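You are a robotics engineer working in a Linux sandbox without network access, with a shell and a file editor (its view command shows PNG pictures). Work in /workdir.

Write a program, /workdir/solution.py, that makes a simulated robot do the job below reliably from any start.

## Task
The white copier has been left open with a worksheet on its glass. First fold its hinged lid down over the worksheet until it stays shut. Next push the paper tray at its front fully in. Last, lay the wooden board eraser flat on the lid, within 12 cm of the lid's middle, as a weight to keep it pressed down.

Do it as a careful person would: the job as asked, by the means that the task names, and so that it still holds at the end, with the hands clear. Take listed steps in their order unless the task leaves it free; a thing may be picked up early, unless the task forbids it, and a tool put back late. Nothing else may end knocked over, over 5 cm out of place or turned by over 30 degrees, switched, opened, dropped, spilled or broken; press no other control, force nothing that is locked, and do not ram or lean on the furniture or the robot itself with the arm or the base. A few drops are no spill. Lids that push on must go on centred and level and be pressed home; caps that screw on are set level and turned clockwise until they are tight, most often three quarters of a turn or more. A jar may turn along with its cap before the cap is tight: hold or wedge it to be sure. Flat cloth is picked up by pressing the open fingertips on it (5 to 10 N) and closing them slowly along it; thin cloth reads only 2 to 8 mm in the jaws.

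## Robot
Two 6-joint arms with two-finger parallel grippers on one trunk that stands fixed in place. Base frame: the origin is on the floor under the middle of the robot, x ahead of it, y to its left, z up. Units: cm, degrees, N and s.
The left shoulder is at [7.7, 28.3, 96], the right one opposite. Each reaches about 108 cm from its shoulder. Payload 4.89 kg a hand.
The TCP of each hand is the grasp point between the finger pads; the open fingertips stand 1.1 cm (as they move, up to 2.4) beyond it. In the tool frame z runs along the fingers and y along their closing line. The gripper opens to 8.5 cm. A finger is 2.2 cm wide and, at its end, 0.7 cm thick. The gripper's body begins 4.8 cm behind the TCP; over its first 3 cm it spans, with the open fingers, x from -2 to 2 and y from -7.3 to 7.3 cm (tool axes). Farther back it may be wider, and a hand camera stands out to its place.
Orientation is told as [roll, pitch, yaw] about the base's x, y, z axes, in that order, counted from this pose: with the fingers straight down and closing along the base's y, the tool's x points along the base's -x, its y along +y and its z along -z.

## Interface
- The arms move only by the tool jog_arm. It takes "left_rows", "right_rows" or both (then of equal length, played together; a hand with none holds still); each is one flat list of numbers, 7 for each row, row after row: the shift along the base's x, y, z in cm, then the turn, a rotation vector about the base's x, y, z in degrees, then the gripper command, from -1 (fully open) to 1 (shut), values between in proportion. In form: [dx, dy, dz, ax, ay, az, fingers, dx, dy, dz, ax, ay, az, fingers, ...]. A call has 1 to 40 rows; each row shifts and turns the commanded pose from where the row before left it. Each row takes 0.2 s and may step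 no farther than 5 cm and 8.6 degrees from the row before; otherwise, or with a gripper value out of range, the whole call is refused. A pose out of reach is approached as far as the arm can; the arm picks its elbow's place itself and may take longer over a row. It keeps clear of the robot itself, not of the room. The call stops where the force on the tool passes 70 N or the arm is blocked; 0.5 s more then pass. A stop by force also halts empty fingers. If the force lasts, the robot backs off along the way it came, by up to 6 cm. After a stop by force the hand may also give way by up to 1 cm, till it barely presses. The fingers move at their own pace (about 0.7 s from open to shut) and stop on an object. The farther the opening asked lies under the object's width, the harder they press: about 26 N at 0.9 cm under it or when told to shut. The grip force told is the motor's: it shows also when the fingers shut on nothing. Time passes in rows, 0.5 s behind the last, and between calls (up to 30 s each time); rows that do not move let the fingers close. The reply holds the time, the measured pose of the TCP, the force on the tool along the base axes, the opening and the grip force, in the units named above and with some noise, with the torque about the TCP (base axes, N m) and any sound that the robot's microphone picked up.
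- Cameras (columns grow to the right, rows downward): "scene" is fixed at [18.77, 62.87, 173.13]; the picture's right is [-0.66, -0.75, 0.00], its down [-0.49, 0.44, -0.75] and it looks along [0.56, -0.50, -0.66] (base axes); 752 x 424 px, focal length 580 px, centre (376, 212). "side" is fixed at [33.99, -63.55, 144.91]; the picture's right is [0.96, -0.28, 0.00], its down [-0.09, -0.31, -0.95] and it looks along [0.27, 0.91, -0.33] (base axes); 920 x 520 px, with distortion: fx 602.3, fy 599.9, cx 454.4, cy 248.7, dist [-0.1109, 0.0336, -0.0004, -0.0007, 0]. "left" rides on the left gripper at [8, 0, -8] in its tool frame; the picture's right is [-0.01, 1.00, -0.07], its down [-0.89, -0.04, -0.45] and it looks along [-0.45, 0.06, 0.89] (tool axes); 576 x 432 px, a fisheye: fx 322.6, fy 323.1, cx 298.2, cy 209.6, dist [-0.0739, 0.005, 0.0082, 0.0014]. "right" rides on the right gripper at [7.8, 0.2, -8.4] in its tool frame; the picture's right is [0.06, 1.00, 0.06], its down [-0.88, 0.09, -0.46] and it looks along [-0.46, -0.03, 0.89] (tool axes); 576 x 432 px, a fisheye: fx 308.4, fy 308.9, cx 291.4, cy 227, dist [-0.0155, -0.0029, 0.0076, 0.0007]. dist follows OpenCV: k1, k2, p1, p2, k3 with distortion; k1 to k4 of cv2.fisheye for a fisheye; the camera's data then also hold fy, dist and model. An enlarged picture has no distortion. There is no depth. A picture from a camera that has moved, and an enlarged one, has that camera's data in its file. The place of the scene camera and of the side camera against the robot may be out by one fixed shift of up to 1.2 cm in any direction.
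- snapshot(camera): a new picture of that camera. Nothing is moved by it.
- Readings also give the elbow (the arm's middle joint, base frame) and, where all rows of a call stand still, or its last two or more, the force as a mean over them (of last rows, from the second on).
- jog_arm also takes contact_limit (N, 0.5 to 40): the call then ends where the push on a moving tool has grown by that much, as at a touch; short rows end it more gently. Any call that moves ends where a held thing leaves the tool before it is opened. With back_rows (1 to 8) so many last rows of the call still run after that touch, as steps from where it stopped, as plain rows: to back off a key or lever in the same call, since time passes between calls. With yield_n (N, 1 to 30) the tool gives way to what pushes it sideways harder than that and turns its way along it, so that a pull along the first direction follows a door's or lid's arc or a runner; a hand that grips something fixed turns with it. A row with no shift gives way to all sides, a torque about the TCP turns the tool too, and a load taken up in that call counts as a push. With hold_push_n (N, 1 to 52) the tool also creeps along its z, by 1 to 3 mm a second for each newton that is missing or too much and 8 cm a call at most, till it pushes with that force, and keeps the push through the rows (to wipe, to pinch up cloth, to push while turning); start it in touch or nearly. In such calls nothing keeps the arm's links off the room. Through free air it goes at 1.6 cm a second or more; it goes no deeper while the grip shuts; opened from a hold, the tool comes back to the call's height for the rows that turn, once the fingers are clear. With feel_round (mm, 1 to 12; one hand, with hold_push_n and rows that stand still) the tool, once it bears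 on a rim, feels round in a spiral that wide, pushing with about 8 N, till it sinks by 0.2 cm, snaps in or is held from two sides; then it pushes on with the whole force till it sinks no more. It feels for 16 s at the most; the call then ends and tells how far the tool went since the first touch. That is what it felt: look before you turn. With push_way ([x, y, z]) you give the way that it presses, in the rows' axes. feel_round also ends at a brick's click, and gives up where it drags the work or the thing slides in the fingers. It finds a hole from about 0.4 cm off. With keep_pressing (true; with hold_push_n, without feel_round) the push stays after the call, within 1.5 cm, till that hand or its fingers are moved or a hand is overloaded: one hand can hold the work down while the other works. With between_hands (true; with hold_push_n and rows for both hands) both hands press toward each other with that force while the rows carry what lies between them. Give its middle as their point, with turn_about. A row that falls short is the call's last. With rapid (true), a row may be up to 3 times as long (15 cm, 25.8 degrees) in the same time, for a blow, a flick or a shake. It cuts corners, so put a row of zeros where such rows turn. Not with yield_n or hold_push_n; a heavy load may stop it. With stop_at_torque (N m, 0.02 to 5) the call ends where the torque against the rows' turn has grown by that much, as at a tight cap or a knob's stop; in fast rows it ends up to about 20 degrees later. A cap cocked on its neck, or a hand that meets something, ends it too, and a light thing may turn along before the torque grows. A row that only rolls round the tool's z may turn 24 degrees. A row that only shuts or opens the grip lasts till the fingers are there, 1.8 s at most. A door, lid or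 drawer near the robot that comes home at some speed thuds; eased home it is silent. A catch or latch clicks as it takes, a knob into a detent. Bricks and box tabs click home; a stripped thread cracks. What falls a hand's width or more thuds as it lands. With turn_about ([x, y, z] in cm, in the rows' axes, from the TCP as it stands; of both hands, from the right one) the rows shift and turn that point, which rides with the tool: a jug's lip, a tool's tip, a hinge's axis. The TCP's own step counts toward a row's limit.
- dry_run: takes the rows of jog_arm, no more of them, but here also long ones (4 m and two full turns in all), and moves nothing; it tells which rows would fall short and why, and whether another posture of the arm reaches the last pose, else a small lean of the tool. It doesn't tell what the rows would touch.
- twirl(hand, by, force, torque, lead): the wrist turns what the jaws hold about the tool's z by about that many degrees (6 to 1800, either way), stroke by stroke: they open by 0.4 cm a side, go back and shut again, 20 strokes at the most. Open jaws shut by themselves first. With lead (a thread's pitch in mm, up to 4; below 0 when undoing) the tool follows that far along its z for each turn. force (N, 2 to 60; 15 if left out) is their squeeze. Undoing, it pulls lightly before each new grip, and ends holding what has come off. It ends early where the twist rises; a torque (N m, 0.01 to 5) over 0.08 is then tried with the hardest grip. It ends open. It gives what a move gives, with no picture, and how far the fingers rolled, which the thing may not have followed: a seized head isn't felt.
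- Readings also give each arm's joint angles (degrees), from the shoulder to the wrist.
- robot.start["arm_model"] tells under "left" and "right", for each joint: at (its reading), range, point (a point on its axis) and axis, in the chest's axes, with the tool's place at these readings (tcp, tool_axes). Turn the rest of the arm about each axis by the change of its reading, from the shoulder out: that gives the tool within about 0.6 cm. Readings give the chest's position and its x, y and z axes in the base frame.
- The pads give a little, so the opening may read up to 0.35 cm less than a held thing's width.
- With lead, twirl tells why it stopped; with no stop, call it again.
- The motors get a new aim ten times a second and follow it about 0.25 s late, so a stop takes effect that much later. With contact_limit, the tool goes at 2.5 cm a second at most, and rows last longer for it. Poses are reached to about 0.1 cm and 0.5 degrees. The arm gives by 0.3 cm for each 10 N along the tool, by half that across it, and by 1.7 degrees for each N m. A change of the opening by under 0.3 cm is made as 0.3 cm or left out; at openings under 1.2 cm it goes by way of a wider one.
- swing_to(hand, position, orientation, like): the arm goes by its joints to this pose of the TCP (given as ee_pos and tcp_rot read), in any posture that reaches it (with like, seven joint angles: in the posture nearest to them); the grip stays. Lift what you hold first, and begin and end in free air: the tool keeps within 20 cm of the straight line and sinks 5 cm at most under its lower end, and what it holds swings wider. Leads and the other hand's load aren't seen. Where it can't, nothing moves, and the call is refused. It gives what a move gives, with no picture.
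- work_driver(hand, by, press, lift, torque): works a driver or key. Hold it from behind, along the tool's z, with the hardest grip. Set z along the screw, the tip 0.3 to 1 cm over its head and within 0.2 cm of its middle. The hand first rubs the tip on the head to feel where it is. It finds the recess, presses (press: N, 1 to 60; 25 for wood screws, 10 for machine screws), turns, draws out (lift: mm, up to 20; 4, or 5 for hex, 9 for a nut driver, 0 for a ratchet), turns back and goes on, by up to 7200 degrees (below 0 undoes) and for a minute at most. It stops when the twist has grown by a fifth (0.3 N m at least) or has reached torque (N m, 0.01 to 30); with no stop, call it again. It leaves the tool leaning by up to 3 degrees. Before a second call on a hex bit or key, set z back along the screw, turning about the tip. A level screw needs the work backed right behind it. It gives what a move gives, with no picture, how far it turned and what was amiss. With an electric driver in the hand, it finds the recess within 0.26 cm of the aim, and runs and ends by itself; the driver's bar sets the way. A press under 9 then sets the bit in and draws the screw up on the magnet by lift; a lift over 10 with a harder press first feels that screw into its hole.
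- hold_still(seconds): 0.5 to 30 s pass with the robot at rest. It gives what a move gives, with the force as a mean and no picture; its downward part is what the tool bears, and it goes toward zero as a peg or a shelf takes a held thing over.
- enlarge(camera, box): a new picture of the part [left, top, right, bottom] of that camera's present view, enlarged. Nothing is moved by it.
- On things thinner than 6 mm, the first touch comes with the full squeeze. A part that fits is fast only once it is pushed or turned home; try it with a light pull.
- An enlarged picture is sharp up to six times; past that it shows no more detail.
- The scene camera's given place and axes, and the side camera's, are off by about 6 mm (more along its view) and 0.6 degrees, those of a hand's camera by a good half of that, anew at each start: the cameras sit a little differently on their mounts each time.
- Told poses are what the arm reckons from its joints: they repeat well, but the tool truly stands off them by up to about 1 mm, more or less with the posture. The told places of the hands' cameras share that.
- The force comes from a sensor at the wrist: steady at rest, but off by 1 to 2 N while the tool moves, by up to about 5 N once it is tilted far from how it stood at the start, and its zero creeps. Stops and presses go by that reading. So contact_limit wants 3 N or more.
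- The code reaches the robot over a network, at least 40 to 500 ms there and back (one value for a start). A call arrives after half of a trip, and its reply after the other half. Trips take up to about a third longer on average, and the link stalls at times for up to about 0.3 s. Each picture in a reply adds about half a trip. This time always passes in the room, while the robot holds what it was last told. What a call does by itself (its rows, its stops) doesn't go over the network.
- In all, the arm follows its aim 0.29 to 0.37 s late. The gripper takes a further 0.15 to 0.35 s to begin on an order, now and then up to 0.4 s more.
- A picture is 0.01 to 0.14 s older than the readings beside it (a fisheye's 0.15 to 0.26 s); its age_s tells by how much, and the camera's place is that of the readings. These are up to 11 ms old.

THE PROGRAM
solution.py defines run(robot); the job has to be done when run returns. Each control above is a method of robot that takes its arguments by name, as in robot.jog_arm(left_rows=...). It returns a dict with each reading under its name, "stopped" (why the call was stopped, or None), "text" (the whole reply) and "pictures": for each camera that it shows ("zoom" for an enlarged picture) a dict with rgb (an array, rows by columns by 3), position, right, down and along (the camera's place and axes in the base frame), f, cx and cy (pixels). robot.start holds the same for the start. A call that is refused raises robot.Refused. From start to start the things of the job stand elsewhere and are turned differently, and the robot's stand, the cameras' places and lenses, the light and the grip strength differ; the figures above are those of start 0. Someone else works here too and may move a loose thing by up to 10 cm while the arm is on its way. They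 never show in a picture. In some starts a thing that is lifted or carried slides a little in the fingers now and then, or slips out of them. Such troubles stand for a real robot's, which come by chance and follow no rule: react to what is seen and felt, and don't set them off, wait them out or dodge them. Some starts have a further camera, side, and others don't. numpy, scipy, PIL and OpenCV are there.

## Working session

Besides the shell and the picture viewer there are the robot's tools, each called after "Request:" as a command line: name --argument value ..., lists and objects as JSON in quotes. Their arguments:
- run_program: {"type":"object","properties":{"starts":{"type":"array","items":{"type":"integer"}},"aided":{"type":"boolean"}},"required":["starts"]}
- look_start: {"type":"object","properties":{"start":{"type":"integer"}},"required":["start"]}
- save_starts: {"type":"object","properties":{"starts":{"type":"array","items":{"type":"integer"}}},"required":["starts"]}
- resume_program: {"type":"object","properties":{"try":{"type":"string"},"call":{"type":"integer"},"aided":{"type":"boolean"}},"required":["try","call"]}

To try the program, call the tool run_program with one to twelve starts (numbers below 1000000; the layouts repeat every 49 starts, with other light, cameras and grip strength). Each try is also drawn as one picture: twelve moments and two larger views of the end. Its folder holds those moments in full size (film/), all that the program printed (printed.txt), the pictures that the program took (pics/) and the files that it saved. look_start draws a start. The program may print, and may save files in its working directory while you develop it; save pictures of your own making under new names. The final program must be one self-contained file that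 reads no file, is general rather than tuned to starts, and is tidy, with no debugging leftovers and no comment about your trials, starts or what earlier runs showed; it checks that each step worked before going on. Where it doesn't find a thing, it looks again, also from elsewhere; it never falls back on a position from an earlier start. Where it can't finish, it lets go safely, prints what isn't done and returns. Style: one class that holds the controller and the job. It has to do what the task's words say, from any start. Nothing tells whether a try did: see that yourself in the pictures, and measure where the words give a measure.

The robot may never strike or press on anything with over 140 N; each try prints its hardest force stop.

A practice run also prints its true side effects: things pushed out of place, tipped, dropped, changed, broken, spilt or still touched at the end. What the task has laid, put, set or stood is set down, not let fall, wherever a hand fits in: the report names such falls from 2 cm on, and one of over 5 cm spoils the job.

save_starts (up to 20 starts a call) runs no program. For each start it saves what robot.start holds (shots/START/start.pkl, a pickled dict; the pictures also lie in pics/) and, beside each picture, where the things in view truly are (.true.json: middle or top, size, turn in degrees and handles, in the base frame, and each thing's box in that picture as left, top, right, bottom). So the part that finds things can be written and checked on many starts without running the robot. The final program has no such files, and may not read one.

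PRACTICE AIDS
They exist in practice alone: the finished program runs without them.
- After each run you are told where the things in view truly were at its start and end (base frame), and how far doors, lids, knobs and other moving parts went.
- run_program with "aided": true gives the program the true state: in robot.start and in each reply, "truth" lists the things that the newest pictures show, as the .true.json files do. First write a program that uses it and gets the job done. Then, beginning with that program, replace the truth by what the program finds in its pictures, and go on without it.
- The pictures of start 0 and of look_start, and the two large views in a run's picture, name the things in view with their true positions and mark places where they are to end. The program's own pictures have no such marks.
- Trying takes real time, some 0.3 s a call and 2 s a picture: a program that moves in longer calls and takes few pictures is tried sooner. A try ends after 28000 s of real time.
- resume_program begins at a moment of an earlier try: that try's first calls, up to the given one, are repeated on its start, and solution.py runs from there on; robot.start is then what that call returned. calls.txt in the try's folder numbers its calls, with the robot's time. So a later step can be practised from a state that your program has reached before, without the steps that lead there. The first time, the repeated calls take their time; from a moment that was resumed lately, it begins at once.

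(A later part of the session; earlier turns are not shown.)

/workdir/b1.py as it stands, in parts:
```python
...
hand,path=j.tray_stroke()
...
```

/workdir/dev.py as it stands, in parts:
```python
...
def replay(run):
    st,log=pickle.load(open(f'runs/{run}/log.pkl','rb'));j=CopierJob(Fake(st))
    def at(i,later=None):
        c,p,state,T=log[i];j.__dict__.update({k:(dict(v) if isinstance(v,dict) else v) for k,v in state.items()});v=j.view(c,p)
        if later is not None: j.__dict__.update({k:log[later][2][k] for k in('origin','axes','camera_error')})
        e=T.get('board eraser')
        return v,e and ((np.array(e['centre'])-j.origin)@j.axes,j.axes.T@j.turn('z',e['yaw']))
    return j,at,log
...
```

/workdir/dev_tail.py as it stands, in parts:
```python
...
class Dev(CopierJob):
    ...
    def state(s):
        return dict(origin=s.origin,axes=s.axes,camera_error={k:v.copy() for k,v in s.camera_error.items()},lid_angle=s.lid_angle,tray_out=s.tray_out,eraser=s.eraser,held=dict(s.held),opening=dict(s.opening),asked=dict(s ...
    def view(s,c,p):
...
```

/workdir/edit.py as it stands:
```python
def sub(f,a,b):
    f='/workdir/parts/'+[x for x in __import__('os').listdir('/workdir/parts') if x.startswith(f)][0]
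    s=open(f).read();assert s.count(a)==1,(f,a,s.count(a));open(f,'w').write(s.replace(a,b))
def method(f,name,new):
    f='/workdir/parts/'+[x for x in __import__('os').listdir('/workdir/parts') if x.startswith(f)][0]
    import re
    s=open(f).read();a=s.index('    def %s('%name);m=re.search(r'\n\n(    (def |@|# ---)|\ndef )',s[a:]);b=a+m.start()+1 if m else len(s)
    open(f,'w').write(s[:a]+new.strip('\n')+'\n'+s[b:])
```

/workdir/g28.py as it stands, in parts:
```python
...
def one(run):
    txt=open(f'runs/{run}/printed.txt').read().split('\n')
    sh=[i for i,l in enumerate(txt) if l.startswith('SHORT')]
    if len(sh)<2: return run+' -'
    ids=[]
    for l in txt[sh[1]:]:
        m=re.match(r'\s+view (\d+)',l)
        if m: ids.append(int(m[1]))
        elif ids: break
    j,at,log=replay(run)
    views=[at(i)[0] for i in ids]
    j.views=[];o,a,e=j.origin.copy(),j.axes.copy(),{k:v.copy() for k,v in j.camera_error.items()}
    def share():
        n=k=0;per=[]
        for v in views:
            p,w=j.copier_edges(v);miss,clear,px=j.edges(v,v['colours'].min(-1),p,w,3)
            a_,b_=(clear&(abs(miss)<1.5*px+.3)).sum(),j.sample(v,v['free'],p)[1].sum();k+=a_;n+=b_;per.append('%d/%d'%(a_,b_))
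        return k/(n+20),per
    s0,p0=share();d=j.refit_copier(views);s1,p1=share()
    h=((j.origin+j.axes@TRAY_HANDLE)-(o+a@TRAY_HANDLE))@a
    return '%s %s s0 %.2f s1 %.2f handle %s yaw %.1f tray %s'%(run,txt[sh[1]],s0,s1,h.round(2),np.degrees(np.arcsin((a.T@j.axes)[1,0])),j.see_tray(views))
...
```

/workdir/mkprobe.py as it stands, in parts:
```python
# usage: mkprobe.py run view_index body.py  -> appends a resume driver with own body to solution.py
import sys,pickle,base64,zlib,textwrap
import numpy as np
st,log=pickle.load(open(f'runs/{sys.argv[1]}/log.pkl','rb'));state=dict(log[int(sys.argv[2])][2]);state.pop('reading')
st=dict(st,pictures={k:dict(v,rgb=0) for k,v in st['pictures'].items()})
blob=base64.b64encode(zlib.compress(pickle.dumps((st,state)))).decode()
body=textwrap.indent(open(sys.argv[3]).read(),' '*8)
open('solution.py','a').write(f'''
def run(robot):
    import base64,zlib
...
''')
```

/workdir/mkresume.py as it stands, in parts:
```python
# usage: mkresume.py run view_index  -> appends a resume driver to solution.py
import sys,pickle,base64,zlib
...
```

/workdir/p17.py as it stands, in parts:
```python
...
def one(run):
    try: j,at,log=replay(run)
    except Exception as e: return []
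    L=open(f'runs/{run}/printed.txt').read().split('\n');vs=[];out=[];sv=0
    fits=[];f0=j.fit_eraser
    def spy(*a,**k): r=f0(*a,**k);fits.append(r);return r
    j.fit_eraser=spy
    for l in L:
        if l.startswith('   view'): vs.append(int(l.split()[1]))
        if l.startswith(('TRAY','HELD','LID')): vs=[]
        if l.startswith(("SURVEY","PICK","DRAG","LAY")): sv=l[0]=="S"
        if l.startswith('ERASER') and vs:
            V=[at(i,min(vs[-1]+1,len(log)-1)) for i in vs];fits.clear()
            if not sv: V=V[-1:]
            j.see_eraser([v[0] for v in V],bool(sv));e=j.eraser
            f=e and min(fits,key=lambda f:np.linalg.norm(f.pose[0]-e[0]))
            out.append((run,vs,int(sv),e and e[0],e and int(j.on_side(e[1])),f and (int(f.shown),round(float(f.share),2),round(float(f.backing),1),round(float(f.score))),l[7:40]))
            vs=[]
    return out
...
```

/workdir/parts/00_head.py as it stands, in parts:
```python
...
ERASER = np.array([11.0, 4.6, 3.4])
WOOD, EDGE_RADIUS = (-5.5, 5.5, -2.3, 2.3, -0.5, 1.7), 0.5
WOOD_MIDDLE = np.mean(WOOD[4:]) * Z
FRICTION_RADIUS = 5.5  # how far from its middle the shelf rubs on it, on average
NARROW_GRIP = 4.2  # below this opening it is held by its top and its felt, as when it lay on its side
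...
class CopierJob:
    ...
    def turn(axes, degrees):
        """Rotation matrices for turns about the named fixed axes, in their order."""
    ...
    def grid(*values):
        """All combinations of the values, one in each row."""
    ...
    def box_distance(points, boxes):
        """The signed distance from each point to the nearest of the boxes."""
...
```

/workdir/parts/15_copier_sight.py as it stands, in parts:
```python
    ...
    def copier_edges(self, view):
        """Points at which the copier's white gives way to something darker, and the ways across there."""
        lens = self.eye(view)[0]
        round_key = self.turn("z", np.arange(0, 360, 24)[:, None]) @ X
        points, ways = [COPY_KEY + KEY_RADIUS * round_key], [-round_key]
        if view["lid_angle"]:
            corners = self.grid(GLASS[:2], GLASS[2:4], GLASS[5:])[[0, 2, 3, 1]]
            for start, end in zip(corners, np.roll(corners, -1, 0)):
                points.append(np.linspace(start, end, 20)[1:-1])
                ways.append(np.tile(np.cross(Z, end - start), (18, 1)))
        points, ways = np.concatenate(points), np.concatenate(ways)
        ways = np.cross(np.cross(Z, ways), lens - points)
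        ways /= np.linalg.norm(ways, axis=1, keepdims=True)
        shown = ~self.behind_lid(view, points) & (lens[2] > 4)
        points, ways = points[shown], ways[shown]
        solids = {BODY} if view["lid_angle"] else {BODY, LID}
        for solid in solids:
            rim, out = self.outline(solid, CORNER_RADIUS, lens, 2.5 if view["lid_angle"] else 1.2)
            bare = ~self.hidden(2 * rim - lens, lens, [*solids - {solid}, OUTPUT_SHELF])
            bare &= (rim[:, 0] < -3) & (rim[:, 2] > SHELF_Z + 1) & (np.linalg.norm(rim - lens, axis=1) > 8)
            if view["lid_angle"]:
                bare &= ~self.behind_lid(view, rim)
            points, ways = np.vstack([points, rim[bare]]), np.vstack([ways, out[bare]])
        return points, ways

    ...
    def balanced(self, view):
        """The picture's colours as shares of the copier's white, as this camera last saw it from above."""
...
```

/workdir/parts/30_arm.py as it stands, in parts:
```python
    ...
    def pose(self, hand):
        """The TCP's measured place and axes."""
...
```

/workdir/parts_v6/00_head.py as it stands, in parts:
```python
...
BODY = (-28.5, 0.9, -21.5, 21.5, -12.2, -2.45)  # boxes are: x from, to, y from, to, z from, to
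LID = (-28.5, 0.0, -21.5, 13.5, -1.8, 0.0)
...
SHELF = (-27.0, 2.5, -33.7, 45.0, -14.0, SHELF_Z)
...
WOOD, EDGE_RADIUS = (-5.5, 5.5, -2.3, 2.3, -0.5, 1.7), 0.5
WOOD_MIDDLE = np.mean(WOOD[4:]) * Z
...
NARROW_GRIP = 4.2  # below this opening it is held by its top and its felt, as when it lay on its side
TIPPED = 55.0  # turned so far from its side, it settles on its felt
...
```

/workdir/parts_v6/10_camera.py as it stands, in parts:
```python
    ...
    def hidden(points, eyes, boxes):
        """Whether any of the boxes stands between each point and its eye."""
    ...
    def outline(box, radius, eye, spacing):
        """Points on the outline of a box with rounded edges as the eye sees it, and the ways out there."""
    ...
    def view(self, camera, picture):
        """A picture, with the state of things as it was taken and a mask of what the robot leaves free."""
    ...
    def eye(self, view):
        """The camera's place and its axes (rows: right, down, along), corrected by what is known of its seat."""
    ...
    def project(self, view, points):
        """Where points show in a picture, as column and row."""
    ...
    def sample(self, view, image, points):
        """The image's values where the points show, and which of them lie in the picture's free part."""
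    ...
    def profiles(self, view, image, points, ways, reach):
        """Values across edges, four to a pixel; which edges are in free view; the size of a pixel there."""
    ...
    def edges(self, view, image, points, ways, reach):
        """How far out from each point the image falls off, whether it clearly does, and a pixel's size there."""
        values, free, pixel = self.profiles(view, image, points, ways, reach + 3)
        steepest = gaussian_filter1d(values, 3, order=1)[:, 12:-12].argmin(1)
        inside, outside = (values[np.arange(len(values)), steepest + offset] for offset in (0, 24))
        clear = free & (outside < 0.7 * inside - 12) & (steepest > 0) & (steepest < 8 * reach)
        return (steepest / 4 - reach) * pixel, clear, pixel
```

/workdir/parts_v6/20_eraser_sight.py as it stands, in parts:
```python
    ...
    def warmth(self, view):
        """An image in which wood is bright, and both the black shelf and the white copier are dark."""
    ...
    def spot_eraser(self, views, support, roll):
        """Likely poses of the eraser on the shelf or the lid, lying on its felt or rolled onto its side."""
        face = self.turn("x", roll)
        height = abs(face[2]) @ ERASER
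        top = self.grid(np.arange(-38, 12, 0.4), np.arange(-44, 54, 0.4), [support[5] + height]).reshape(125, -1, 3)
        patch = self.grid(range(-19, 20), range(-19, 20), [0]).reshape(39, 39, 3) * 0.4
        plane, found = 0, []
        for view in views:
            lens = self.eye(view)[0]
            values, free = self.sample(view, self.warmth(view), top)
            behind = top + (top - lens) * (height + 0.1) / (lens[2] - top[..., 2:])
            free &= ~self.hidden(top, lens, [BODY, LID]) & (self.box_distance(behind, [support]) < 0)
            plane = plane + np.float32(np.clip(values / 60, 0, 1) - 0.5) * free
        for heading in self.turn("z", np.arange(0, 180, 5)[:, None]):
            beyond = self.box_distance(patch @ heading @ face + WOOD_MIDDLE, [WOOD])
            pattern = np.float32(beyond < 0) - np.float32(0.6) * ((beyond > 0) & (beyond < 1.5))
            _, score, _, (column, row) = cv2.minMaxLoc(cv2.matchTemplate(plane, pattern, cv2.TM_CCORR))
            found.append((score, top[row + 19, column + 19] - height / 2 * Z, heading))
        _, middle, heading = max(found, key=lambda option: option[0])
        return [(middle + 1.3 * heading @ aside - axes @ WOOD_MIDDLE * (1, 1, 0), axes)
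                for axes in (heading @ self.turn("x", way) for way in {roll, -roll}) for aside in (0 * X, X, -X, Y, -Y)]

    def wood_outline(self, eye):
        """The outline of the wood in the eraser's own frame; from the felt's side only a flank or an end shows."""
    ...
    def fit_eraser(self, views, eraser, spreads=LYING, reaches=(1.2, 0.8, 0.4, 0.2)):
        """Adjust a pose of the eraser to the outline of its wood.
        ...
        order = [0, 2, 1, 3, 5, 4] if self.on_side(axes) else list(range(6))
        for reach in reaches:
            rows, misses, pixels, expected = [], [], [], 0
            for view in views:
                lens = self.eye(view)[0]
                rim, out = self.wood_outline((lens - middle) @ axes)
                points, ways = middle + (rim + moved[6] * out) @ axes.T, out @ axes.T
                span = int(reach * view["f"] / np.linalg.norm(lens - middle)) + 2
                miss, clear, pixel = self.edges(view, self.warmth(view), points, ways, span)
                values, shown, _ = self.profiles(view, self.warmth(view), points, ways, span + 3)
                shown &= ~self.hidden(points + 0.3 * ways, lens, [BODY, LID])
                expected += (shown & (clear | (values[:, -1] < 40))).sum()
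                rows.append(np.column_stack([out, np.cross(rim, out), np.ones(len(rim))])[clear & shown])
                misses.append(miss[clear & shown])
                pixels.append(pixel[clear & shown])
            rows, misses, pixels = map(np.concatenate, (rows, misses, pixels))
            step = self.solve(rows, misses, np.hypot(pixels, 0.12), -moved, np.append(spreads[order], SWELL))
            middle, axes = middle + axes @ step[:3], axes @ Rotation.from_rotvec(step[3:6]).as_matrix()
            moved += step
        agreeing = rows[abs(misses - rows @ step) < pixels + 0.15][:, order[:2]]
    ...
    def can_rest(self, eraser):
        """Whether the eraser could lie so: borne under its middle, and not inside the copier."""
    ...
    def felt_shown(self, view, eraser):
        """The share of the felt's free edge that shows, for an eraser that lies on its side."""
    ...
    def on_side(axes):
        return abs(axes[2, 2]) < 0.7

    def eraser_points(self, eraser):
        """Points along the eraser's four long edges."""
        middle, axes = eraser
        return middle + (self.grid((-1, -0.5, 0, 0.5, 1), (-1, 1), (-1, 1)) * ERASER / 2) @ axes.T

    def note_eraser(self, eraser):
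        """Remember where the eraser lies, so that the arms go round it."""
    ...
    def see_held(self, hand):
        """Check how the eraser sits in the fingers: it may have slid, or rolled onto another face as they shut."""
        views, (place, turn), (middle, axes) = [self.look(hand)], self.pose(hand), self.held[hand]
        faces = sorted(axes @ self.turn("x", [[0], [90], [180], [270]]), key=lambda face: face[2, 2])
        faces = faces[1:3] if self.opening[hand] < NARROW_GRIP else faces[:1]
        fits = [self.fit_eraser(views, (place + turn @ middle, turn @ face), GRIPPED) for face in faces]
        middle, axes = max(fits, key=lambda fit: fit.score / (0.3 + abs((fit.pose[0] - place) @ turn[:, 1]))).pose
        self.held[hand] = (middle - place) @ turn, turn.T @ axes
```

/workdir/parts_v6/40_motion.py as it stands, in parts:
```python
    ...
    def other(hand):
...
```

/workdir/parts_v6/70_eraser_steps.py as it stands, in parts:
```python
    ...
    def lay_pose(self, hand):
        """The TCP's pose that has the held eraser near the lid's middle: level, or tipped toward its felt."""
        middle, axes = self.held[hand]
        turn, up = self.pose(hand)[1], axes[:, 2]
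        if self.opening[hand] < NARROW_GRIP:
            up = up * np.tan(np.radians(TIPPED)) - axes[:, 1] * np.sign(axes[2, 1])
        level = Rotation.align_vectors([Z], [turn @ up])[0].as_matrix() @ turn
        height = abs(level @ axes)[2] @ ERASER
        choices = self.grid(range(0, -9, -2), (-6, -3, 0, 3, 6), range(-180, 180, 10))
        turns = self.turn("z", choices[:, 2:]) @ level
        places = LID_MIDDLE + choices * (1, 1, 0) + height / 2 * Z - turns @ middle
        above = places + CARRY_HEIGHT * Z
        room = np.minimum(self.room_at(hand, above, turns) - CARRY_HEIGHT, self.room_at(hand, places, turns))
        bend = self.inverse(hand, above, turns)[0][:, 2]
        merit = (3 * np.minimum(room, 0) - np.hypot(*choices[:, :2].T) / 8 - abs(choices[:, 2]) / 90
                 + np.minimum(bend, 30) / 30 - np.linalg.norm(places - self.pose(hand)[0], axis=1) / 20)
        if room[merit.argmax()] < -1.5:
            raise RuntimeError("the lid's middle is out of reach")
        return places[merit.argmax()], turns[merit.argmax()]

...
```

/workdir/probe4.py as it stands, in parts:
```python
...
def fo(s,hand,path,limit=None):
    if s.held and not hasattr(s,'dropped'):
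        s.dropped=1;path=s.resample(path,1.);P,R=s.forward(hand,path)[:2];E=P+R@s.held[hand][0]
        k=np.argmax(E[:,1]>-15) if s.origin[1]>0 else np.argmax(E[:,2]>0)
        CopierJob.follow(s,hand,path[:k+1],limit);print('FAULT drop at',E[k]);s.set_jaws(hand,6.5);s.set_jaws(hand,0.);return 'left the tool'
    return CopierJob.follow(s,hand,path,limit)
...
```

```bash
cd /workdir && cat > g29.py <<'EOF'
from dev import *
j,at,log=replay('044_start238')
ims=[]
for i in (21,24,25,28):
    v,_=at(i);c=j.project(v,np.array([-14.5,-26.8,-9.]))
    ims.append(cv2.resize(cv2.getRectSubPix(v['rgb'],(200,200),(float(c[0]),float(c[1]))),(500,500),interpolation=cv2.INTER_CUBIC))
cv2.imwrite('v/felt.png',np.vstack([np.hstack(ims[:2]),np.hstack(ims[2:])])[...,::-1])
EOF
python g29.py
```

```text
(no output)
```

View /workdir/v/felt.png

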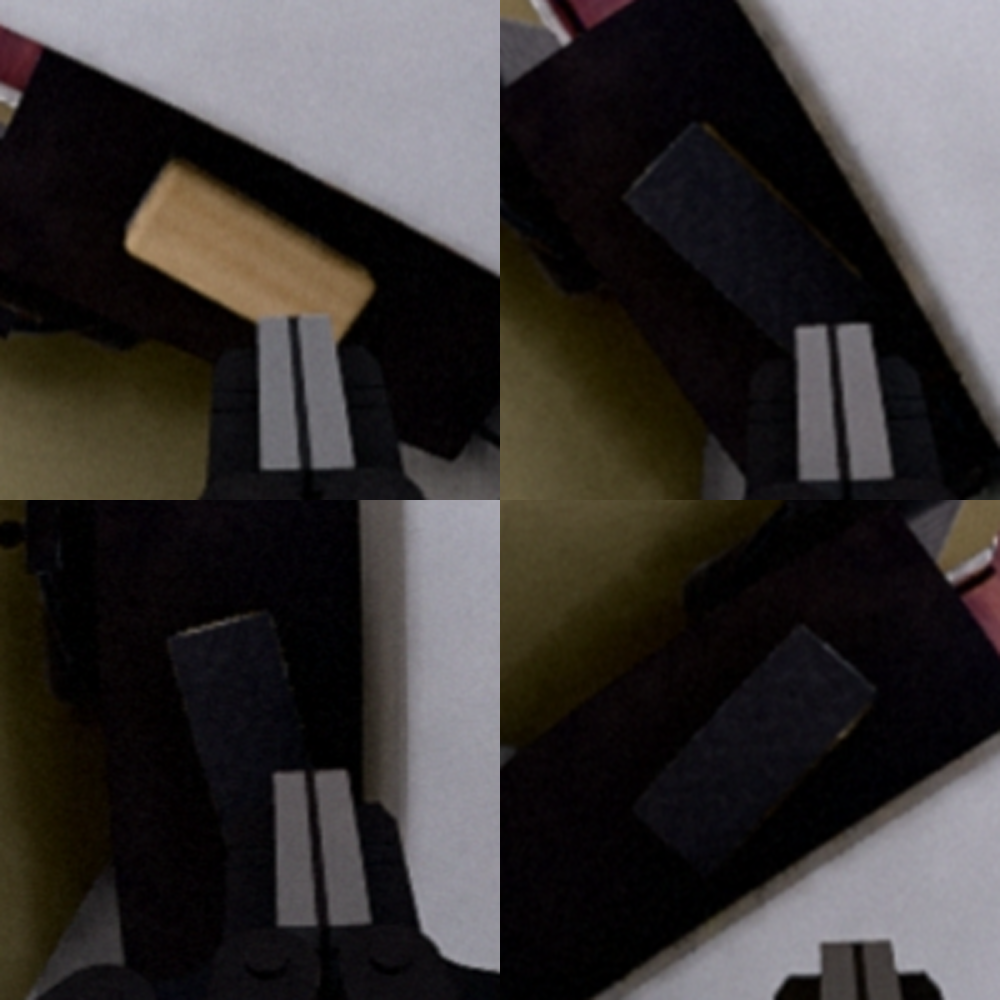

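```bash
cd /workdir && cat p17.py; cat > g30.py <<'EOF'
from dev import *
import re
j,at,log=replay('044_start238')
def med(j,v,P):
    b=j.balanced(v);out=[j.sample(v,b[...,k],P) for k in range(3)];f=out[0][1]&~j.hidden(P,j.eye(v)[0],[BODY,LID])
    return np.array([o[0][f] for o in out]).T
v,_=at(21);print('wood',np.median(med(j,v,j.grid(range(-18,-13),(-28,-27,-26.5),[-8.8])),0))
for i in (24,25,28):
    v,_=at(i);print('felt',np.median(med(j,v,j.grid(np.arange(-18,-15,.3),np.arange(-28,-26.5,.3),[-8.8])),0).round(3).tolist(),'shelf',np.percentile(med(j,v,j.grid(range(-26,-5),(-33,-32,-31,-23),[-12.2])),(25,50,90),axis=0).round(3).tolist())
for r in sorted(glob.glob('runs/03[49]_*')+glob.glob('runs/040_*')):
    txt=open(r+'/printed.txt').read();i=int(re.findall(r'view (\d+)',txt[:txt.index('ERASER')])[-1])
    j,at,log=replay(os.path.basename(r));e=log[i+1][2]['eraser']
    if e is None: continue
    v,_=at(i,i+1);P=j.grid(range(-26,-2),range(-33,-22),[-12.2]);P=P[j.box_distance((P-e[0])@e[1],[WOOD])>2.5]
    print(r[5:],'wood',np.median(med(j,v,e[0]+j.grid(range(-4,5),(-1,0,1),[1.7])@e[1].T),0),'shelf 50',np.median(med(j,v,P),0),'blue 10/90',np.percentile(med(j,v,P)[:,2],(10,90)))
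EOF
python g30.py
```

```text
from dev import *
from multiprocessing import Pool
np.set_printoptions(precision=1,suppress=True,linewidth=200)
def one(run):
    try: j,at,log=replay(run)
    except Exception as e: return []
    L=open(f'runs/{run}/printed.txt').read().split('\n');vs=[];out=[];sv=0
    fits=[];f0=j.fit_eraser
    def spy(*a,**k): r=f0(*a,**k);fits.append(r);return r
    j.fit_eraser=spy
    for l in L:
        if l.startswith('   view'): vs.append(int(l.split()[1]))
        if l.startswith(('TRAY','HELD','LID')): vs=[]
        if l.startswith(("SURVEY","PICK","DRAG","LAY")): sv=l[0]=="S"
        if l.startswith('ERASER') and vs:
            V=[at(i,min(vs[-1]+1,len(log)-1)) for i in vs];fits.clear()
            if not sv: V=V[-1:]
            j.see_eraser([v[0] for v in V],bool(sv));e=j.eraser
            f=e and min(fits,key=lambda f:np.linalg.norm(f.pose[0]-e[0]))
            out.append((run,vs,int(sv),e and e[0],e and int(j.on_side(e[1])),f and (int(f.shown),round(float(f.share),2),round(float(f.backing),1),round(float(f.score))),l[7:40]))
            vs=[]
    return out
if __name__=='__main__':
    runs=[r[5:] for g in sys.argv[1:] for r in sorted(glob.glob(f'runs/{g}*'))]
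    with Pool(2) as p: R=sum(p.map(one,runs,1),[])
    pickle.dump(R,open('v/p17.pkl','wb'))
    for r in R:
        if r[0]=='036_start118' and r[3] is not None or (r[3] is None)!=('None' in r[6]): print(*r)
    for sv in (0,1):
        S=np.array([r[5] for r in R if r[3] is not None and r[2]==sv and r[0]!='036_start118'])
        print(sv,len(S),np.percentile(S,[0,2,10,50],axis=0).round(2).tolist())
wood [0.79 0.63 0.41]
felt [0.07699999958276749, 0.07500000298023224, 0.10199999809265137] shelf [[0.021, 0.005, 0.013], [0.039, 0.015, 0.024], [0.057, 0.033, 0.04]]
felt [0.07100000232458115, 0.06499999761581421, 0.09300000220537186] shelf [[0.023, 0.007, 0.012], [0.032, 0.015, 0.023], [0.047, 0.026, 0.04]]
felt [0.08900000154972076, 0.07999999821186066, 0.1080000028014183] shelf [[0.023, 0.008, 0.014], [0.038, 0.018, 0.028], [0.058, 0.032, 0.044]]
034_start68 wood [0.68 0.58 0.36] shelf 50 [0.02 0.01 0.02] blue 10/90 [0.01 0.02]
034_start74 wood [0.76 0.62 0.46] shelf 50 [0.06 0.01 0.05] blue 10/90 [0.02 0.08]
034_start75 wood [0.61 0.49 0.18] shelf 50 [0.02 0.01 0.01] blue 10/90 [0.   0.02]
034_start76 wood [0.57 0.46 0.35] shelf 50 [0.01 0.01 0.01] blue 10/90 [0.   0.02]
034_start77 wood [0.56 0.46 0.37] shelf 50 [0.02 0.01 0.04] blue 10/90 [0.03 0.06]
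034_start78 wood [0.65 0.55 0.31] shelf 50 [0.01 0.01 0.01] blue 10/90 [0.   0.03]
034_start79 wood [0.68 0.51 0.32] shelf 50 [0.04 0.02 0.02] blue 10/90 [0.01 0.03]
034_start80 wood [0.74 0.57 0.37] shelf 50 [0.07 0.03 0.01] blue 10/90 [0.   0.03]
034_start81 wood [0.65 0.52 0.37] shelf 50 [0.05 0.02 0.01] blue 10/90 [0.   0.02]
034_start82 wood [0.79 0.61 0.39] shelf 50 [0.02 0.01 0.02] blue 10/90 [0.01 0.03]
034_start83 wood [0.5  0.42 0.24] shelf 50 [0.02 0.01 0.  ] blue 10/90 [0.   0.01]
034_start84 wood [0.8  0.7  0.43] shelf 50 [0.08 0.05 0.04] blue 10/90 [0.02 0.44]
039_start147 wood [0.57 0.46 0.34] shelf 50 [0.02 0.01 0.02] blue 10/90 [0.01 0.03]
039_start152 wood [0.64 0.51 0.28] shelf 50 [0.05 0.02 0.04] blue 10/90 [0.01 0.09]
039_start155 wood [0.69 0.55 0.4 ] shelf 50 [0.06 0.03 0.01] blue 10/90 [0.   0.02]
039_start156 wood [0.71 0.61 0.43] shelf 50 [0.02 0.01 0.04] blue 10/90 [0.02 0.06]
039_start157 wood [0.65 0.52 0.36] shelf 50 [0.03 0.01 0.03] blue 10/90 [0.01 0.06]
039_start160 wood [0.73 0.56 0.33] shelf 50 [0.03 0.01 0.01] blue 10/90 [0.   0.03]
039_start165 wood [0.72 0.58 0.36] shelf 50 [0.03 0.02 0.02] blue 10/90 [0.01 0.03]
039_start167 wood [0.66 0.53 0.35] shelf 50 [0.01 0.02 0.05] blue 10/90 [0.04 0.07]
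039_start170 wood [0.81 0.67 0.48] shelf 50 [0.04 0.02 0.02] blue 10/90 [0.01 0.04]
039_start171 wood [0.41 0.31 0.22] shelf 50 [0.01 0.   0.01] blue 10/90 [0.   0.01]
039_start177 wood [0.6  0.51 0.34] shelf 50 [0.02 0.01 0.01] blue 10/90 [0.01 0.03]
039_start179 wood [0.58 0.48 0.27] shelf 50 [0.03 0.01 0.01] blue 10/90 [0.   0.02]
040_start148 wood [0.63 0.51 0.35] shelf 50 [0.02 0.01 0.01] blue 10/90 [0.   0.01]
040_start149 wood [0.8  0.64 0.4 ] shelf 50 [0.03 0.01 0.  ] blue 10/90 [0.   0.01]
040_start150 wood [0.66 0.52 0.4 ] shelf 50 [0.02 0.01 0.02] blue 10/90 [0.01 0.03]
040_start151 wood [0.71 0.58 0.34] shelf 50 [0.01 0.01 0.02] blue 10/90 [0.01 0.03]
040_start153 wood [0.72 0.55 0.37] shelf 50 [0.04 0.02 0.03] blue 10/90 [0.01 0.04]
040_start154 wood [0.65 0.51 0.39] shelf 50 [0.01 0.02 0.05] blue 10/90 [0.02 0.1 ]
040_start158 wood [0.79 0.67 0.45] shelf 50 [0.03 0.01 0.03] blue 10/90 [0.01 0.04]
040_start159 wood [0.56 0.44 0.26] shelf 50 [0.02 0.01 0.03] blue 10/90 [0.02 0.04]
040_start161 wood [0.61 0.5  0.37] shelf 50 [0.02 0.01 0.03] blue 10/90 [0.02 0.06]
040_start162 wood [0.99 0.77 0.46] shelf 50 [0.02 0.01 0.02] blue 10/90 [0.   0.03]
040_start163 wood [0.56 0.42 0.27] shelf 50 [0.01 0.01 0.01] blue 10/90 [0.   0.02]
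040_start164 wood [0.6  0.47 0.3 ] shelf 50 [0.02 0.01 0.02] blue 10/90 [0.01 0.03]
```

```bash
cd /workdir && python - <<'EOF'
from edit import *
sub('00','''WOOD, EDGE_RADIUS = (-5.5, 5.5, -2.3, 2.3, -0.5, 1.7), 0.5
''','''WOOD, EDGE_RADIUS = (-5.5, 5.5, -2.3, 2.3, -0.5, 1.7), 0.5
FELT = (-5.4, 5.4, -2.2, 2.2, -1.7, -1.2)
''')
method('20','warmth','''
    def highlight(self, view, axes):
        """An image in which both the black shelf and the white copier are dark, and the eraser's top is bright.

        That is its warm wood, or its dark grey felt if its axes have that upward.
        """
        if "wood" not in view:
            red, green, blue = np.moveaxis(cv2.GaussianBlur(self.balanced(view), (0, 0), 0.6), -1, 0)
            grey = cv2.GaussianBlur(green, (0, 0), 1.0)
            black = min(np.percentile(np.where(view["free"], grey, 1), 3), 0.04)
            view["wood"] = 340 * (red - blue) / (red + 0.6)
            view["felt"] = np.clip(np.minimum(2000 * (grey - black), 400 * (0.45 - grey)), 0, 100)
        return view["felt" if self.felt_up(axes) else "wood"]
''')
sub('20','"""Likely poses of the eraser on the shelf or the lid, lying on its felt or rolled onto its side."""','"""Likely poses of the eraser on the shelf or the lid, rolled so far from lying on its felt."""')
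sub('20','self.sample(view, self.warmth(view), top)','self.sample(view, self.highlight(view, face), top)')
sub('20','''                lens = self.eye(view)[0]
                rim, out = self.wood_outline((lens - middle) @ axes)
''','''                lens, image = self.eye(view)[0], self.highlight(view, axes)
                eye = (lens - middle) @ axes
                rim, out = self.outline(FELT, 0.1, eye, 0.5) if self.felt_up(axes) else self.wood_outline(eye)
''')
sub('20','self.edges(view, self.warmth(view), points','self.edges(view, image, points')
sub('20','self.profiles(view, self.warmth(view), points','self.profiles(view, image, points')
method('20','see_eraser','''
    def judge_eraser(self, views, guess):
        """The fit of a guessed pose, with no score if the eraser could not lie so."""
        fit = self.fit_eraser(views, guess)
        if not self.can_rest(fit.pose):
            fit.score = 0.0
        elif self.on_side(fit.pose[1]):
            mirrored = fit.pose[0] + 2 * fit.pose[1] @ WOOD_MIDDLE, fit.pose[1] @ self.turn("x", 180)
            fit.pose = max(fit.pose, mirrored, key=lambda pose: self.felt_shown(views[-1], pose))
            fit.score *= 0.6 + 0.35 * self.felt_shown(views[-1], fit.pose)
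        return fit

    def see_eraser(self, views, from_afar=False, trusted=False):
        """Note where the views show the eraser. A trusted pose is kept unless they speak against it.

        Only views from afar show enough of it to tell that it has rolled over; its felt is sought if no wood shows.
        """
        known = [self.judge_eraser(views, self.eraser)] if self.eraser else []
        before = self.eraser[1] if self.eraser else np.eye(3)
        wood_rolls = (0, 90) if from_afar or self.on_side(before) else (0,)
        felt_rolls = (180,) if from_afar or self.felt_up(before) else ()
        for rolls in (wood_rolls, felt_rolls):
            fits = known + [self.judge_eraser(views, guess) for support in (SHELF, LID) for roll in rolls
                            for guess in self.spot_eraser(views, support, roll)]
            sure = [fit for fit in fits if fit.share > (0.58 if fit.pose[1][2, 2] > 0.7 else 0.83)
                    and fit.backing > 2.5 and fit.score > 0.8 * max(other.score for other in fits)]
            if sure:
                middle, axes = max(sure, key=lambda fit: fit.score).pose
                end_for_end = axes[:, 0] @ before[:, 0] < 0
                self.note_eraser((middle, axes @ self.turn("z", 180 * end_for_end)))
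                return
        if not trusted or (known[0].shown > 10 and known[0].share < 0.4):
            self.note_eraser(None)
''')
sub('20','''        return abs(axes[2, 2]) < 0.7
''','''        return abs(axes[2, 2]) < 0.7

    @staticmethod
    def felt_up(axes):
        return axes[2, 2] < -0.7
''')
sub('20','''        faces = faces[1:3] if self.opening[hand] < NARROW_GRIP else faces[:1]
''','''        flat = [face for face in faces[::3] if face[:, 2] @ axes[:, 2] > -0.5]
        faces = faces[1:3] if self.opening[hand] < NARROW_GRIP else flat
''')
sub('70','''        if self.opening[hand] < NARROW_GRIP:
            up = up * np.tan(np.radians(TIPPED)) - axes[:, 1] * np.sign(axes[2, 1])
''','''        if self.opening[hand] < NARROW_GRIP:
            up = up * np.tan(np.radians(TIPPED)) - axes[:, 1] * np.sign(axes[2, 1])
        elif self.felt_up(turn @ axes):
            up = -up
''')
EOF
grep -n "warmth\|felt_height" parts/*.py | cut -c1-140
cat > g31.py <<'EOF'
from dev import *
import re
from multiprocessing import Pool
np.set_printoptions(precision=2,suppress=True,linewidth=200)
def best(j,V):
    fits=[j.judge_eraser(V,g) for s in (SHELF,LID) for g in j.spot_eraser(V,s,180)]
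    f=max(fits,key=lambda f:f.score);return f
def fmt(f): return '%s shown %d share %.2f back %.1f'%(f.pose[0],f.shown,f.share,f.backing)
def one(r):
    txt=open(r+'/printed.txt').read();i=int(re.findall(r'view (\d+)',txt[:txt.index('ERASER')])[-1])
    j,at,log=replay(os.path.basename(r));e=log[i+1][2]['eraser']
    if e is None: return r
    v,_=at(i,i+1);f0=best(j,[v])
    # paint: shelf over the wood, felt over its top
    v,_=at(i,i+1);im=v['colours'].copy();rng=np.random.default_rng(0)
    def mask(box,grow=0):
        P=e[0]+j.grid(box[:2],box[2:4],box[4:])@e[1].T;m=np.zeros(im.shape[:2],np.uint8)
        cv2.fillConvexPoly(m,cv2.convexHull((j.project(v,P)*16).astype(np.int32)),1,shift=4);return cv2.dilate(m,np.ones((2*grow+1,)*2)) if grow else m
    whole=mask((-5.5,5.5,-2.3,2.3,-1.7,1.7),3);ring=(mask((-5.5,5.5,-2.3,2.3,-1.7,1.7),7)>whole)&(im.max(-1)<40);top=mask((-5.4,5.4,-2.2,2.2,1.6,1.7))
    wood=np.median(im[top>0],0);pix=im[ring]
    w=(whole>0)&(v['free']>0);im[w]=pix[rng.integers(len(pix),size=w.sum())]
    empty=dict(v,colours=im.copy());f2=best(j,[empty])
    im+=(cv2.GaussianBlur(np.float32(top*v['free']),(0,0),.8)[...,None]*wood*(.05,.09,.19)).astype(np.float32)
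    f1=best(j,[dict(v,colours=im)])
    return '%s wood %d %.2f | empty %d %.2f | felt err %.2f %d %.2f %.1f'%(r[5:],f0.shown,f0.share,f2.shown,f2.share,np.linalg.norm(f1.pose[0]-e[0]),f1.shown,f1.share,f1.backing)
if __name__=='__main__':
    j,at,log=replay('044_start238')
    for i in range(24,31): v,_=at(i);print(i,fmt(best(j,[v])))
    with Pool(2) as p:
        for o in p.imap(one,sorted(glob.glob('runs/03[49]_*')+glob.glob('runs/040_*'))): print(o)
EOF
python g31.py
```

```text
parts/00_head.py:101:        self.eraser = self.felt_height = None
parts/15_copier_sight.py:73:        spreads = np.concatenate([[3, 3, 3 if self.felt_height is None else 0.05, 0.1],
parts/15_copier_sight.py:89:            lower = 0 if self.felt_height is None else self.origin[2] - self.felt_height
parts/50_copier_steps.py:27:        self.lid_angle, self.felt_height = 0.0, self.origin[2] + short
24 [-14.77 -26.62 -10.49] shown 46 share 0.92 back 10.0
25 [-14.93 -26.81 -10.49] shown 37 share 0.95 back 10.0
26 [ -5.01  27.64 -10.5 ] shown 30 share 0.69 back 2.7
27 [-19.35  27.24 -10.5 ] shown 51 share 0.36 back 4.6
28 [-14.72 -26.76 -10.49] shown 64 share 0.92 back 17.8
29 [-14.75 -26.71 -10.49] shown 64 share 0.97 back 18.2
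30 [-14.8  -26.79 -10.5 ] shown 6 share 0.75 back 0.3
034_start68 wood 23 0.60 | empty 46 0.67 | felt err 0.09 39 0.90 15.3
034_start74 wood 50 0.23 | empty 47 0.24 | felt err 0.09 61 0.94 12.7
034_start75 wood 40 0.64 | empty 22 0.71 | felt err 0.04 64 0.97 18.8
034_start76 wood 25 0.63 | empty 25 0.59 | felt err 0.13 64 0.94 11.9
034_start77 wood 29 0.03 | empty 29 0.03 | felt err 0.15 55 0.95 17.1
034_start78 wood 17 0.05 | empty 17 0.05 | felt err 0.11 61 0.83 15.3
034_start79 wood 23 0.32 | empty 23 0.44 | felt err 0.07 64 0.97 16.1
034_start80 wood 23 0.04 | empty 44 0.37 | felt err 0.11 33 0.89 8.5
034_start81 wood 23 0.16 | empty 23 0.40 | felt err 0.16 64 0.97 14.4
034_start82 wood 61 0.22 | empty 23 0.32 | felt err 0.12 53 0.96 13.6
034_start83 wood 23 0.88 | empty 47 0.12 | felt err 0.09 49 0.92 9.6
034_start84 wood 48 0.58 | empty 37 0.49 | felt err 3.96 25 0.78 1.5
039_start147 wood 15 0.06 | empty 15 0.06 | felt err 0.13 60 0.94 16.5
039_start152 wood 44 0.35 | empty 40 0.33 | felt err 0.14 64 0.94 12.0
039_start155 wood 54 0.45 | empty 48 0.32 | felt err 0.15 55 0.96 8.0
039_start156 wood 30 0.44 | empty 30 0.44 | felt err 0.07 50 0.79 9.4
039_start157 wood 29 0.77 | empty 59 0.46 | felt err 0.12 56 0.90 12.7
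039_start160 wood 23 0.32 | empty 23 0.44 | felt err 0.14 53 0.95 9.9
039_start165 wood 4 0.67 | empty 4 0.67 | felt err 0.11 57 0.97 16.8
039_start167 wood 32 0.47 | empty 32 0.47 | felt err 0.14 64 0.97 13.7
039_start170 wood 60 0.29 | empty 39 0.32 | felt err 0.06 64 0.97 17.5
039_start171 wood 43 0.82 | empty 23 0.92 | felt err 0.11 64 0.97 18.7
039_start177 wood 28 0.80 | empty 23 0.20 | felt err 0.12 64 0.97 15.0
039_start179 wood 23 0.80 | empty 23 0.80 | felt err 0.19 64 0.97 10.1
040_start148 wood 53 0.07 | empty 61 0.06 | felt err 0.13 64 0.97 19.0
040_start149 wood 64 0.17 | empty 64 0.17 | felt err 0.03 64 0.97 18.9
040_start150 wood 23 0.92 | empty 23 0.92 | felt err 0.09 64 0.97 16.3
040_start151 wood 23 0.56 | empty 23 0.52 | felt err 0.03 62 0.95 13.8
040_start153 wood 18 0.15 | empty 23 0.16 | felt err 0.16 64 0.95 9.9
040_start154 wood 42 0.36 | empty 39 0.37 | felt err 0.10 63 0.95 17.0
040_start158 wood 59 0.23 | empty 23 0.32 | felt err 0.09 59 0.95 16.7
040_start159 wood 35 0.19 | empty 23 0.36 | felt err 0.12 64 0.97 12.8
040_start161 wood 27 0.66 | empty 23 0.32 | felt err 0.13 54 0.96 10.1
040_start162 wood 25 0.89 | empty 25 0.89 | felt err 0.13 64 0.94 13.1
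040_start163 wood 23 0.80 | empty 59 0.34 | felt err 0.23 59 0.89 7.0
040_start164 wood 25 0.19 | empty 46 0.58 | felt err 0.08 51 0.75 8.2
```

```bash
cd /workdir && python - <<'EOF'
import re
s=open('g31.py').read()
s=s.replace("wood %d %.2f | empty %d %.2f |","wood %d %.2f %.1f | empty %d %.2f %.1f |").replace("f0.shown,f0.share,f2.shown,f2.share,","f0.shown,f0.share,f0.backing,f2.shown,f2.share,f2.backing,")
s=s.replace("glob.glob('runs/03[49]_*')+glob.glob('runs/040_*')","glob.glob('runs/03[469]_*')+glob.glob('runs/04[04]_*')")
open('g31.py','w').write(s)
EOF
python g31.py > v/g31.txt; awk '$2=="wood" && ($4>0.6||$9>0.6||$16<0.86||$17<8)' v/g31.txt
python - <<'EOF'
from g31 import *
for run,first in (('036_start118',None),('044_start238',24)):
    j,at,log=replay(run);txt=open(f'runs/{run}/printed.txt').read()
    ids=[int(x) for x in re.findall(r'view (\d+)',txt[txt.index('left the tool'):])]
    print(run,' | '.join('%d %d %.2f %.1f'%(i,f.shown,f.share,f.backing) for i in ids for f in [best(j,[at(i)[0]])] if f.share>.5))
EOF
```

```text
034_start68 wood 23 0.60 0.4 | empty 46 0.67 9.5 | felt err 0.09 39 0.90 15.3
034_start75 wood 40 0.64 8.1 | empty 22 0.71 0.0 | felt err 0.04 64 0.97 18.8
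034_start76 wood 25 0.63 0.0 | empty 25 0.59 0.0 | felt err 0.13 64 0.94 11.9
034_start78 wood 17 0.05 0.0 | empty 17 0.05 0.0 | felt err 0.11 61 0.83 15.3
034_start83 wood 23 0.88 0.4 | empty 47 0.12 0.0 | felt err 0.09 49 0.92 9.6
034_start84 wood 48 0.58 1.1 | empty 37 0.49 0.5 | felt err 3.96 25 0.78 1.5
036_start110 wood 26 0.82 1.2 | empty 23 0.08 0.0 | felt err 0.13 55 0.96 10.0
036_start130 wood 23 0.84 0.1 | empty 23 0.88 0.1 | felt err 0.10 64 0.97 15.5
036_start72 wood 23 0.36 0.5 | empty 49 0.67 8.8 | felt err 1.95 36 0.79 8.0
039_start156 wood 30 0.44 0.0 | empty 30 0.44 0.0 | felt err 0.07 50 0.79 9.4
039_start157 wood 29 0.77 0.8 | empty 59 0.46 7.3 | felt err 0.12 56 0.90 12.7
039_start165 wood 4 0.67 0.6 | empty 4 0.67 0.6 | felt err 0.11 57 0.97 16.8
039_start171 wood 43 0.82 15.4 | empty 23 0.92 0.0 | felt err 0.11 64 0.97 18.7
039_start177 wood 28 0.80 1.1 | empty 23 0.20 0.4 | felt err 0.12 64 0.97 15.0
039_start179 wood 23 0.80 0.0 | empty 23 0.80 0.0 | felt err 0.19 64 0.97 10.1
040_start150 wood 23 0.92 0.0 | empty 23 0.92 0.0 | felt err 0.09 64 0.97 16.3
040_start161 wood 27 0.66 0.9 | empty 23 0.32 0.5 | felt err 0.13 54 0.96 10.1
040_start162 wood 25 0.89 0.7 | empty 25 0.89 0.7 | felt err 0.13 64 0.94 13.1
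040_start163 wood 23 0.80 0.0 | empty 59 0.34 4.0 | felt err 0.23 59 0.89 7.0
040_start164 wood 25 0.19 0.0 | empty 46 0.58 4.3 | felt err 0.08 51 0.75 8.2
044_start140 wood 23 0.80 0.2 | empty 23 0.64 0.7 | felt err 0.05 58 0.97 17.4
036_start118 27 24 0.92 1.0 | 28 23 0.92 0.0 | 30 26 0.86 0.5 | 32 38 0.82 11.8 | 33 34 0.58 7.7 | 34 38 0.85 13.0 | 35 42 0.75 11.6 | 38 24 0.88 0.0 | 40 17 0.84 1.9 | 42 25 0.89 1.2 | 43 25 0.59 0.0 | 45 24 0.92 0.3 | 47 23 0.92 0.2 | 48 24 0.54 0.0 | 50 24 0.88 0.0 | 52 38 0.82 11.7 | 56 25 0.85 0.9 | 58 38 0.82 11.7 | 60 37 0.90 13.1 | 61 43 0.76 12.6
044_start238 24 46 0.92 10.0 | 25 37 0.95 10.0 | 26 30 0.69 2.7 | 28 64 0.92 17.8 | 29 64 0.97 18.2 | 30 6 0.75 0.3 | 32 64 0.94 17.8 | 33 64 0.95 17.3 | 34 6 0.75 0.0
```

```bash
cd /workdir && sed -i 's/felt_height/touched_height/g' parts/*.py && sed -i 's/felt_height=s.felt_height/touched_height=s.touched_height/' dev_tail.py && python - <<'EOF'
from edit import *
sub('20','(clear | (values[:, -1] < 40))).sum()','(clear | (values[:, -1] < 40) | self.felt_up(axes))).sum()')
s=open('dev.py').read()
s=s.replace("c,p,state,T=log[i];","c,p,state,T=log[i];state.setdefault('touched_height',state.get('felt_height'));")
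open('dev.py','w').write(s)
for f in ('mkprobe.py','mkresume.py'):
    s=open(f).read();s=s.replace("state.pop('reading')","state.pop('reading');state.setdefault('touched_height',state.get('felt_height'))");open(f,'w').write(s)
EOF
grep -n "felt_height" sim.py
python g31.py > v/g31.txt; awk '$2=="wood" && (($4>0.5&&$5>2.5)||($9>0.5&&$10>2.5)||$16<0.86||$17<8)' v/g31.txt
cat > g32.py <<'EOF'
from g31 import *
for run,first in (('036_start118',None),('044_start238',24)):
    j,at,log=replay(run);txt=open(f'runs/{run}/printed.txt').read()
    ids=[int(x) for x in re.findall(r'view (\d+)',txt[txt.index('left the tool'):])]
    print(run,' | '.join('%d %d %.2f %.1f %s'%(i,f.shown,f.share,f.backing,f.pose[0][:2].round()) for i in ids for f in [best(j,[at(i)[0]])] if f.share>.5 and f.backing>1.5))
EOF
python g32.py
```

```text
034_start68 wood 23 0.60 0.4 | empty 64 0.48 9.5 | felt err 0.09 55 0.65 15.3
034_start75 wood 46 0.56 8.1 | empty 22 0.71 0.0 | felt err 0.04 64 0.97 18.8
034_start77 wood 29 0.03 0.0 | empty 29 0.03 0.0 | felt err 0.15 64 0.82 17.1
034_start78 wood 18 0.05 0.0 | empty 18 0.05 0.0 | felt err 0.11 64 0.79 15.3
034_start82 wood 64 0.21 0.3 | empty 23 0.32 0.0 | felt err 0.12 64 0.80 13.6
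034_start84 wood 64 0.44 1.1 | empty 43 0.42 0.5 | felt err 16.50 43 0.42 0.5
036_start107 wood 64 0.23 2.6 | empty 64 0.21 3.6 | felt err 0.10 64 0.70 10.8
036_start72 wood 23 0.36 0.5 | empty 64 0.52 8.8 | felt err 1.95 64 0.45 8.0
039_start156 wood 33 0.40 0.0 | empty 33 0.40 0.0 | felt err 0.07 64 0.62 9.4
039_start157 wood 64 0.36 0.8 | empty 64 0.42 7.3 | felt err 0.12 64 0.79 12.7
039_start160 wood 23 0.32 0.0 | empty 23 0.44 0.0 | felt err 0.14 64 0.79 9.9
039_start171 wood 64 0.56 15.4 | empty 23 0.92 0.0 | felt err 0.11 64 0.97 18.7
040_start163 wood 23 0.80 0.0 | empty 64 0.32 4.0 | felt err 0.23 64 0.82 7.0
040_start164 wood 28 0.17 0.0 | empty 64 0.42 4.3 | felt err 0.08 64 0.61 8.2
036_start118 32 38 0.82 11.8 [-21.  27.] | 34 64 0.52 13.0 [-21.  29.] | 35 62 0.52 11.6 [-21.  30.] | 40 18 0.80 1.9 [-21. -21.] | 52 38 0.82 11.7 [-21.  28.] | 58 38 0.82 11.7 [-21.  28.] | 60 64 0.53 13.1 [-21.  29.] | 61 62 0.53 12.6 [-21.  30.]
044_start238 24 46 0.92 10.0 [-15. -27.] | 25 37 0.95 10.0 [-15. -27.] | 26 34 0.61 2.7 [-5. 28.] | 28 64 0.92 17.8 [-15. -27.] | 29 64 0.97 18.2 [-15. -27.] | 32 64 0.94 17.8 [-15. -27.] | 33 64 0.95 17.3 [-15. -27.]
```

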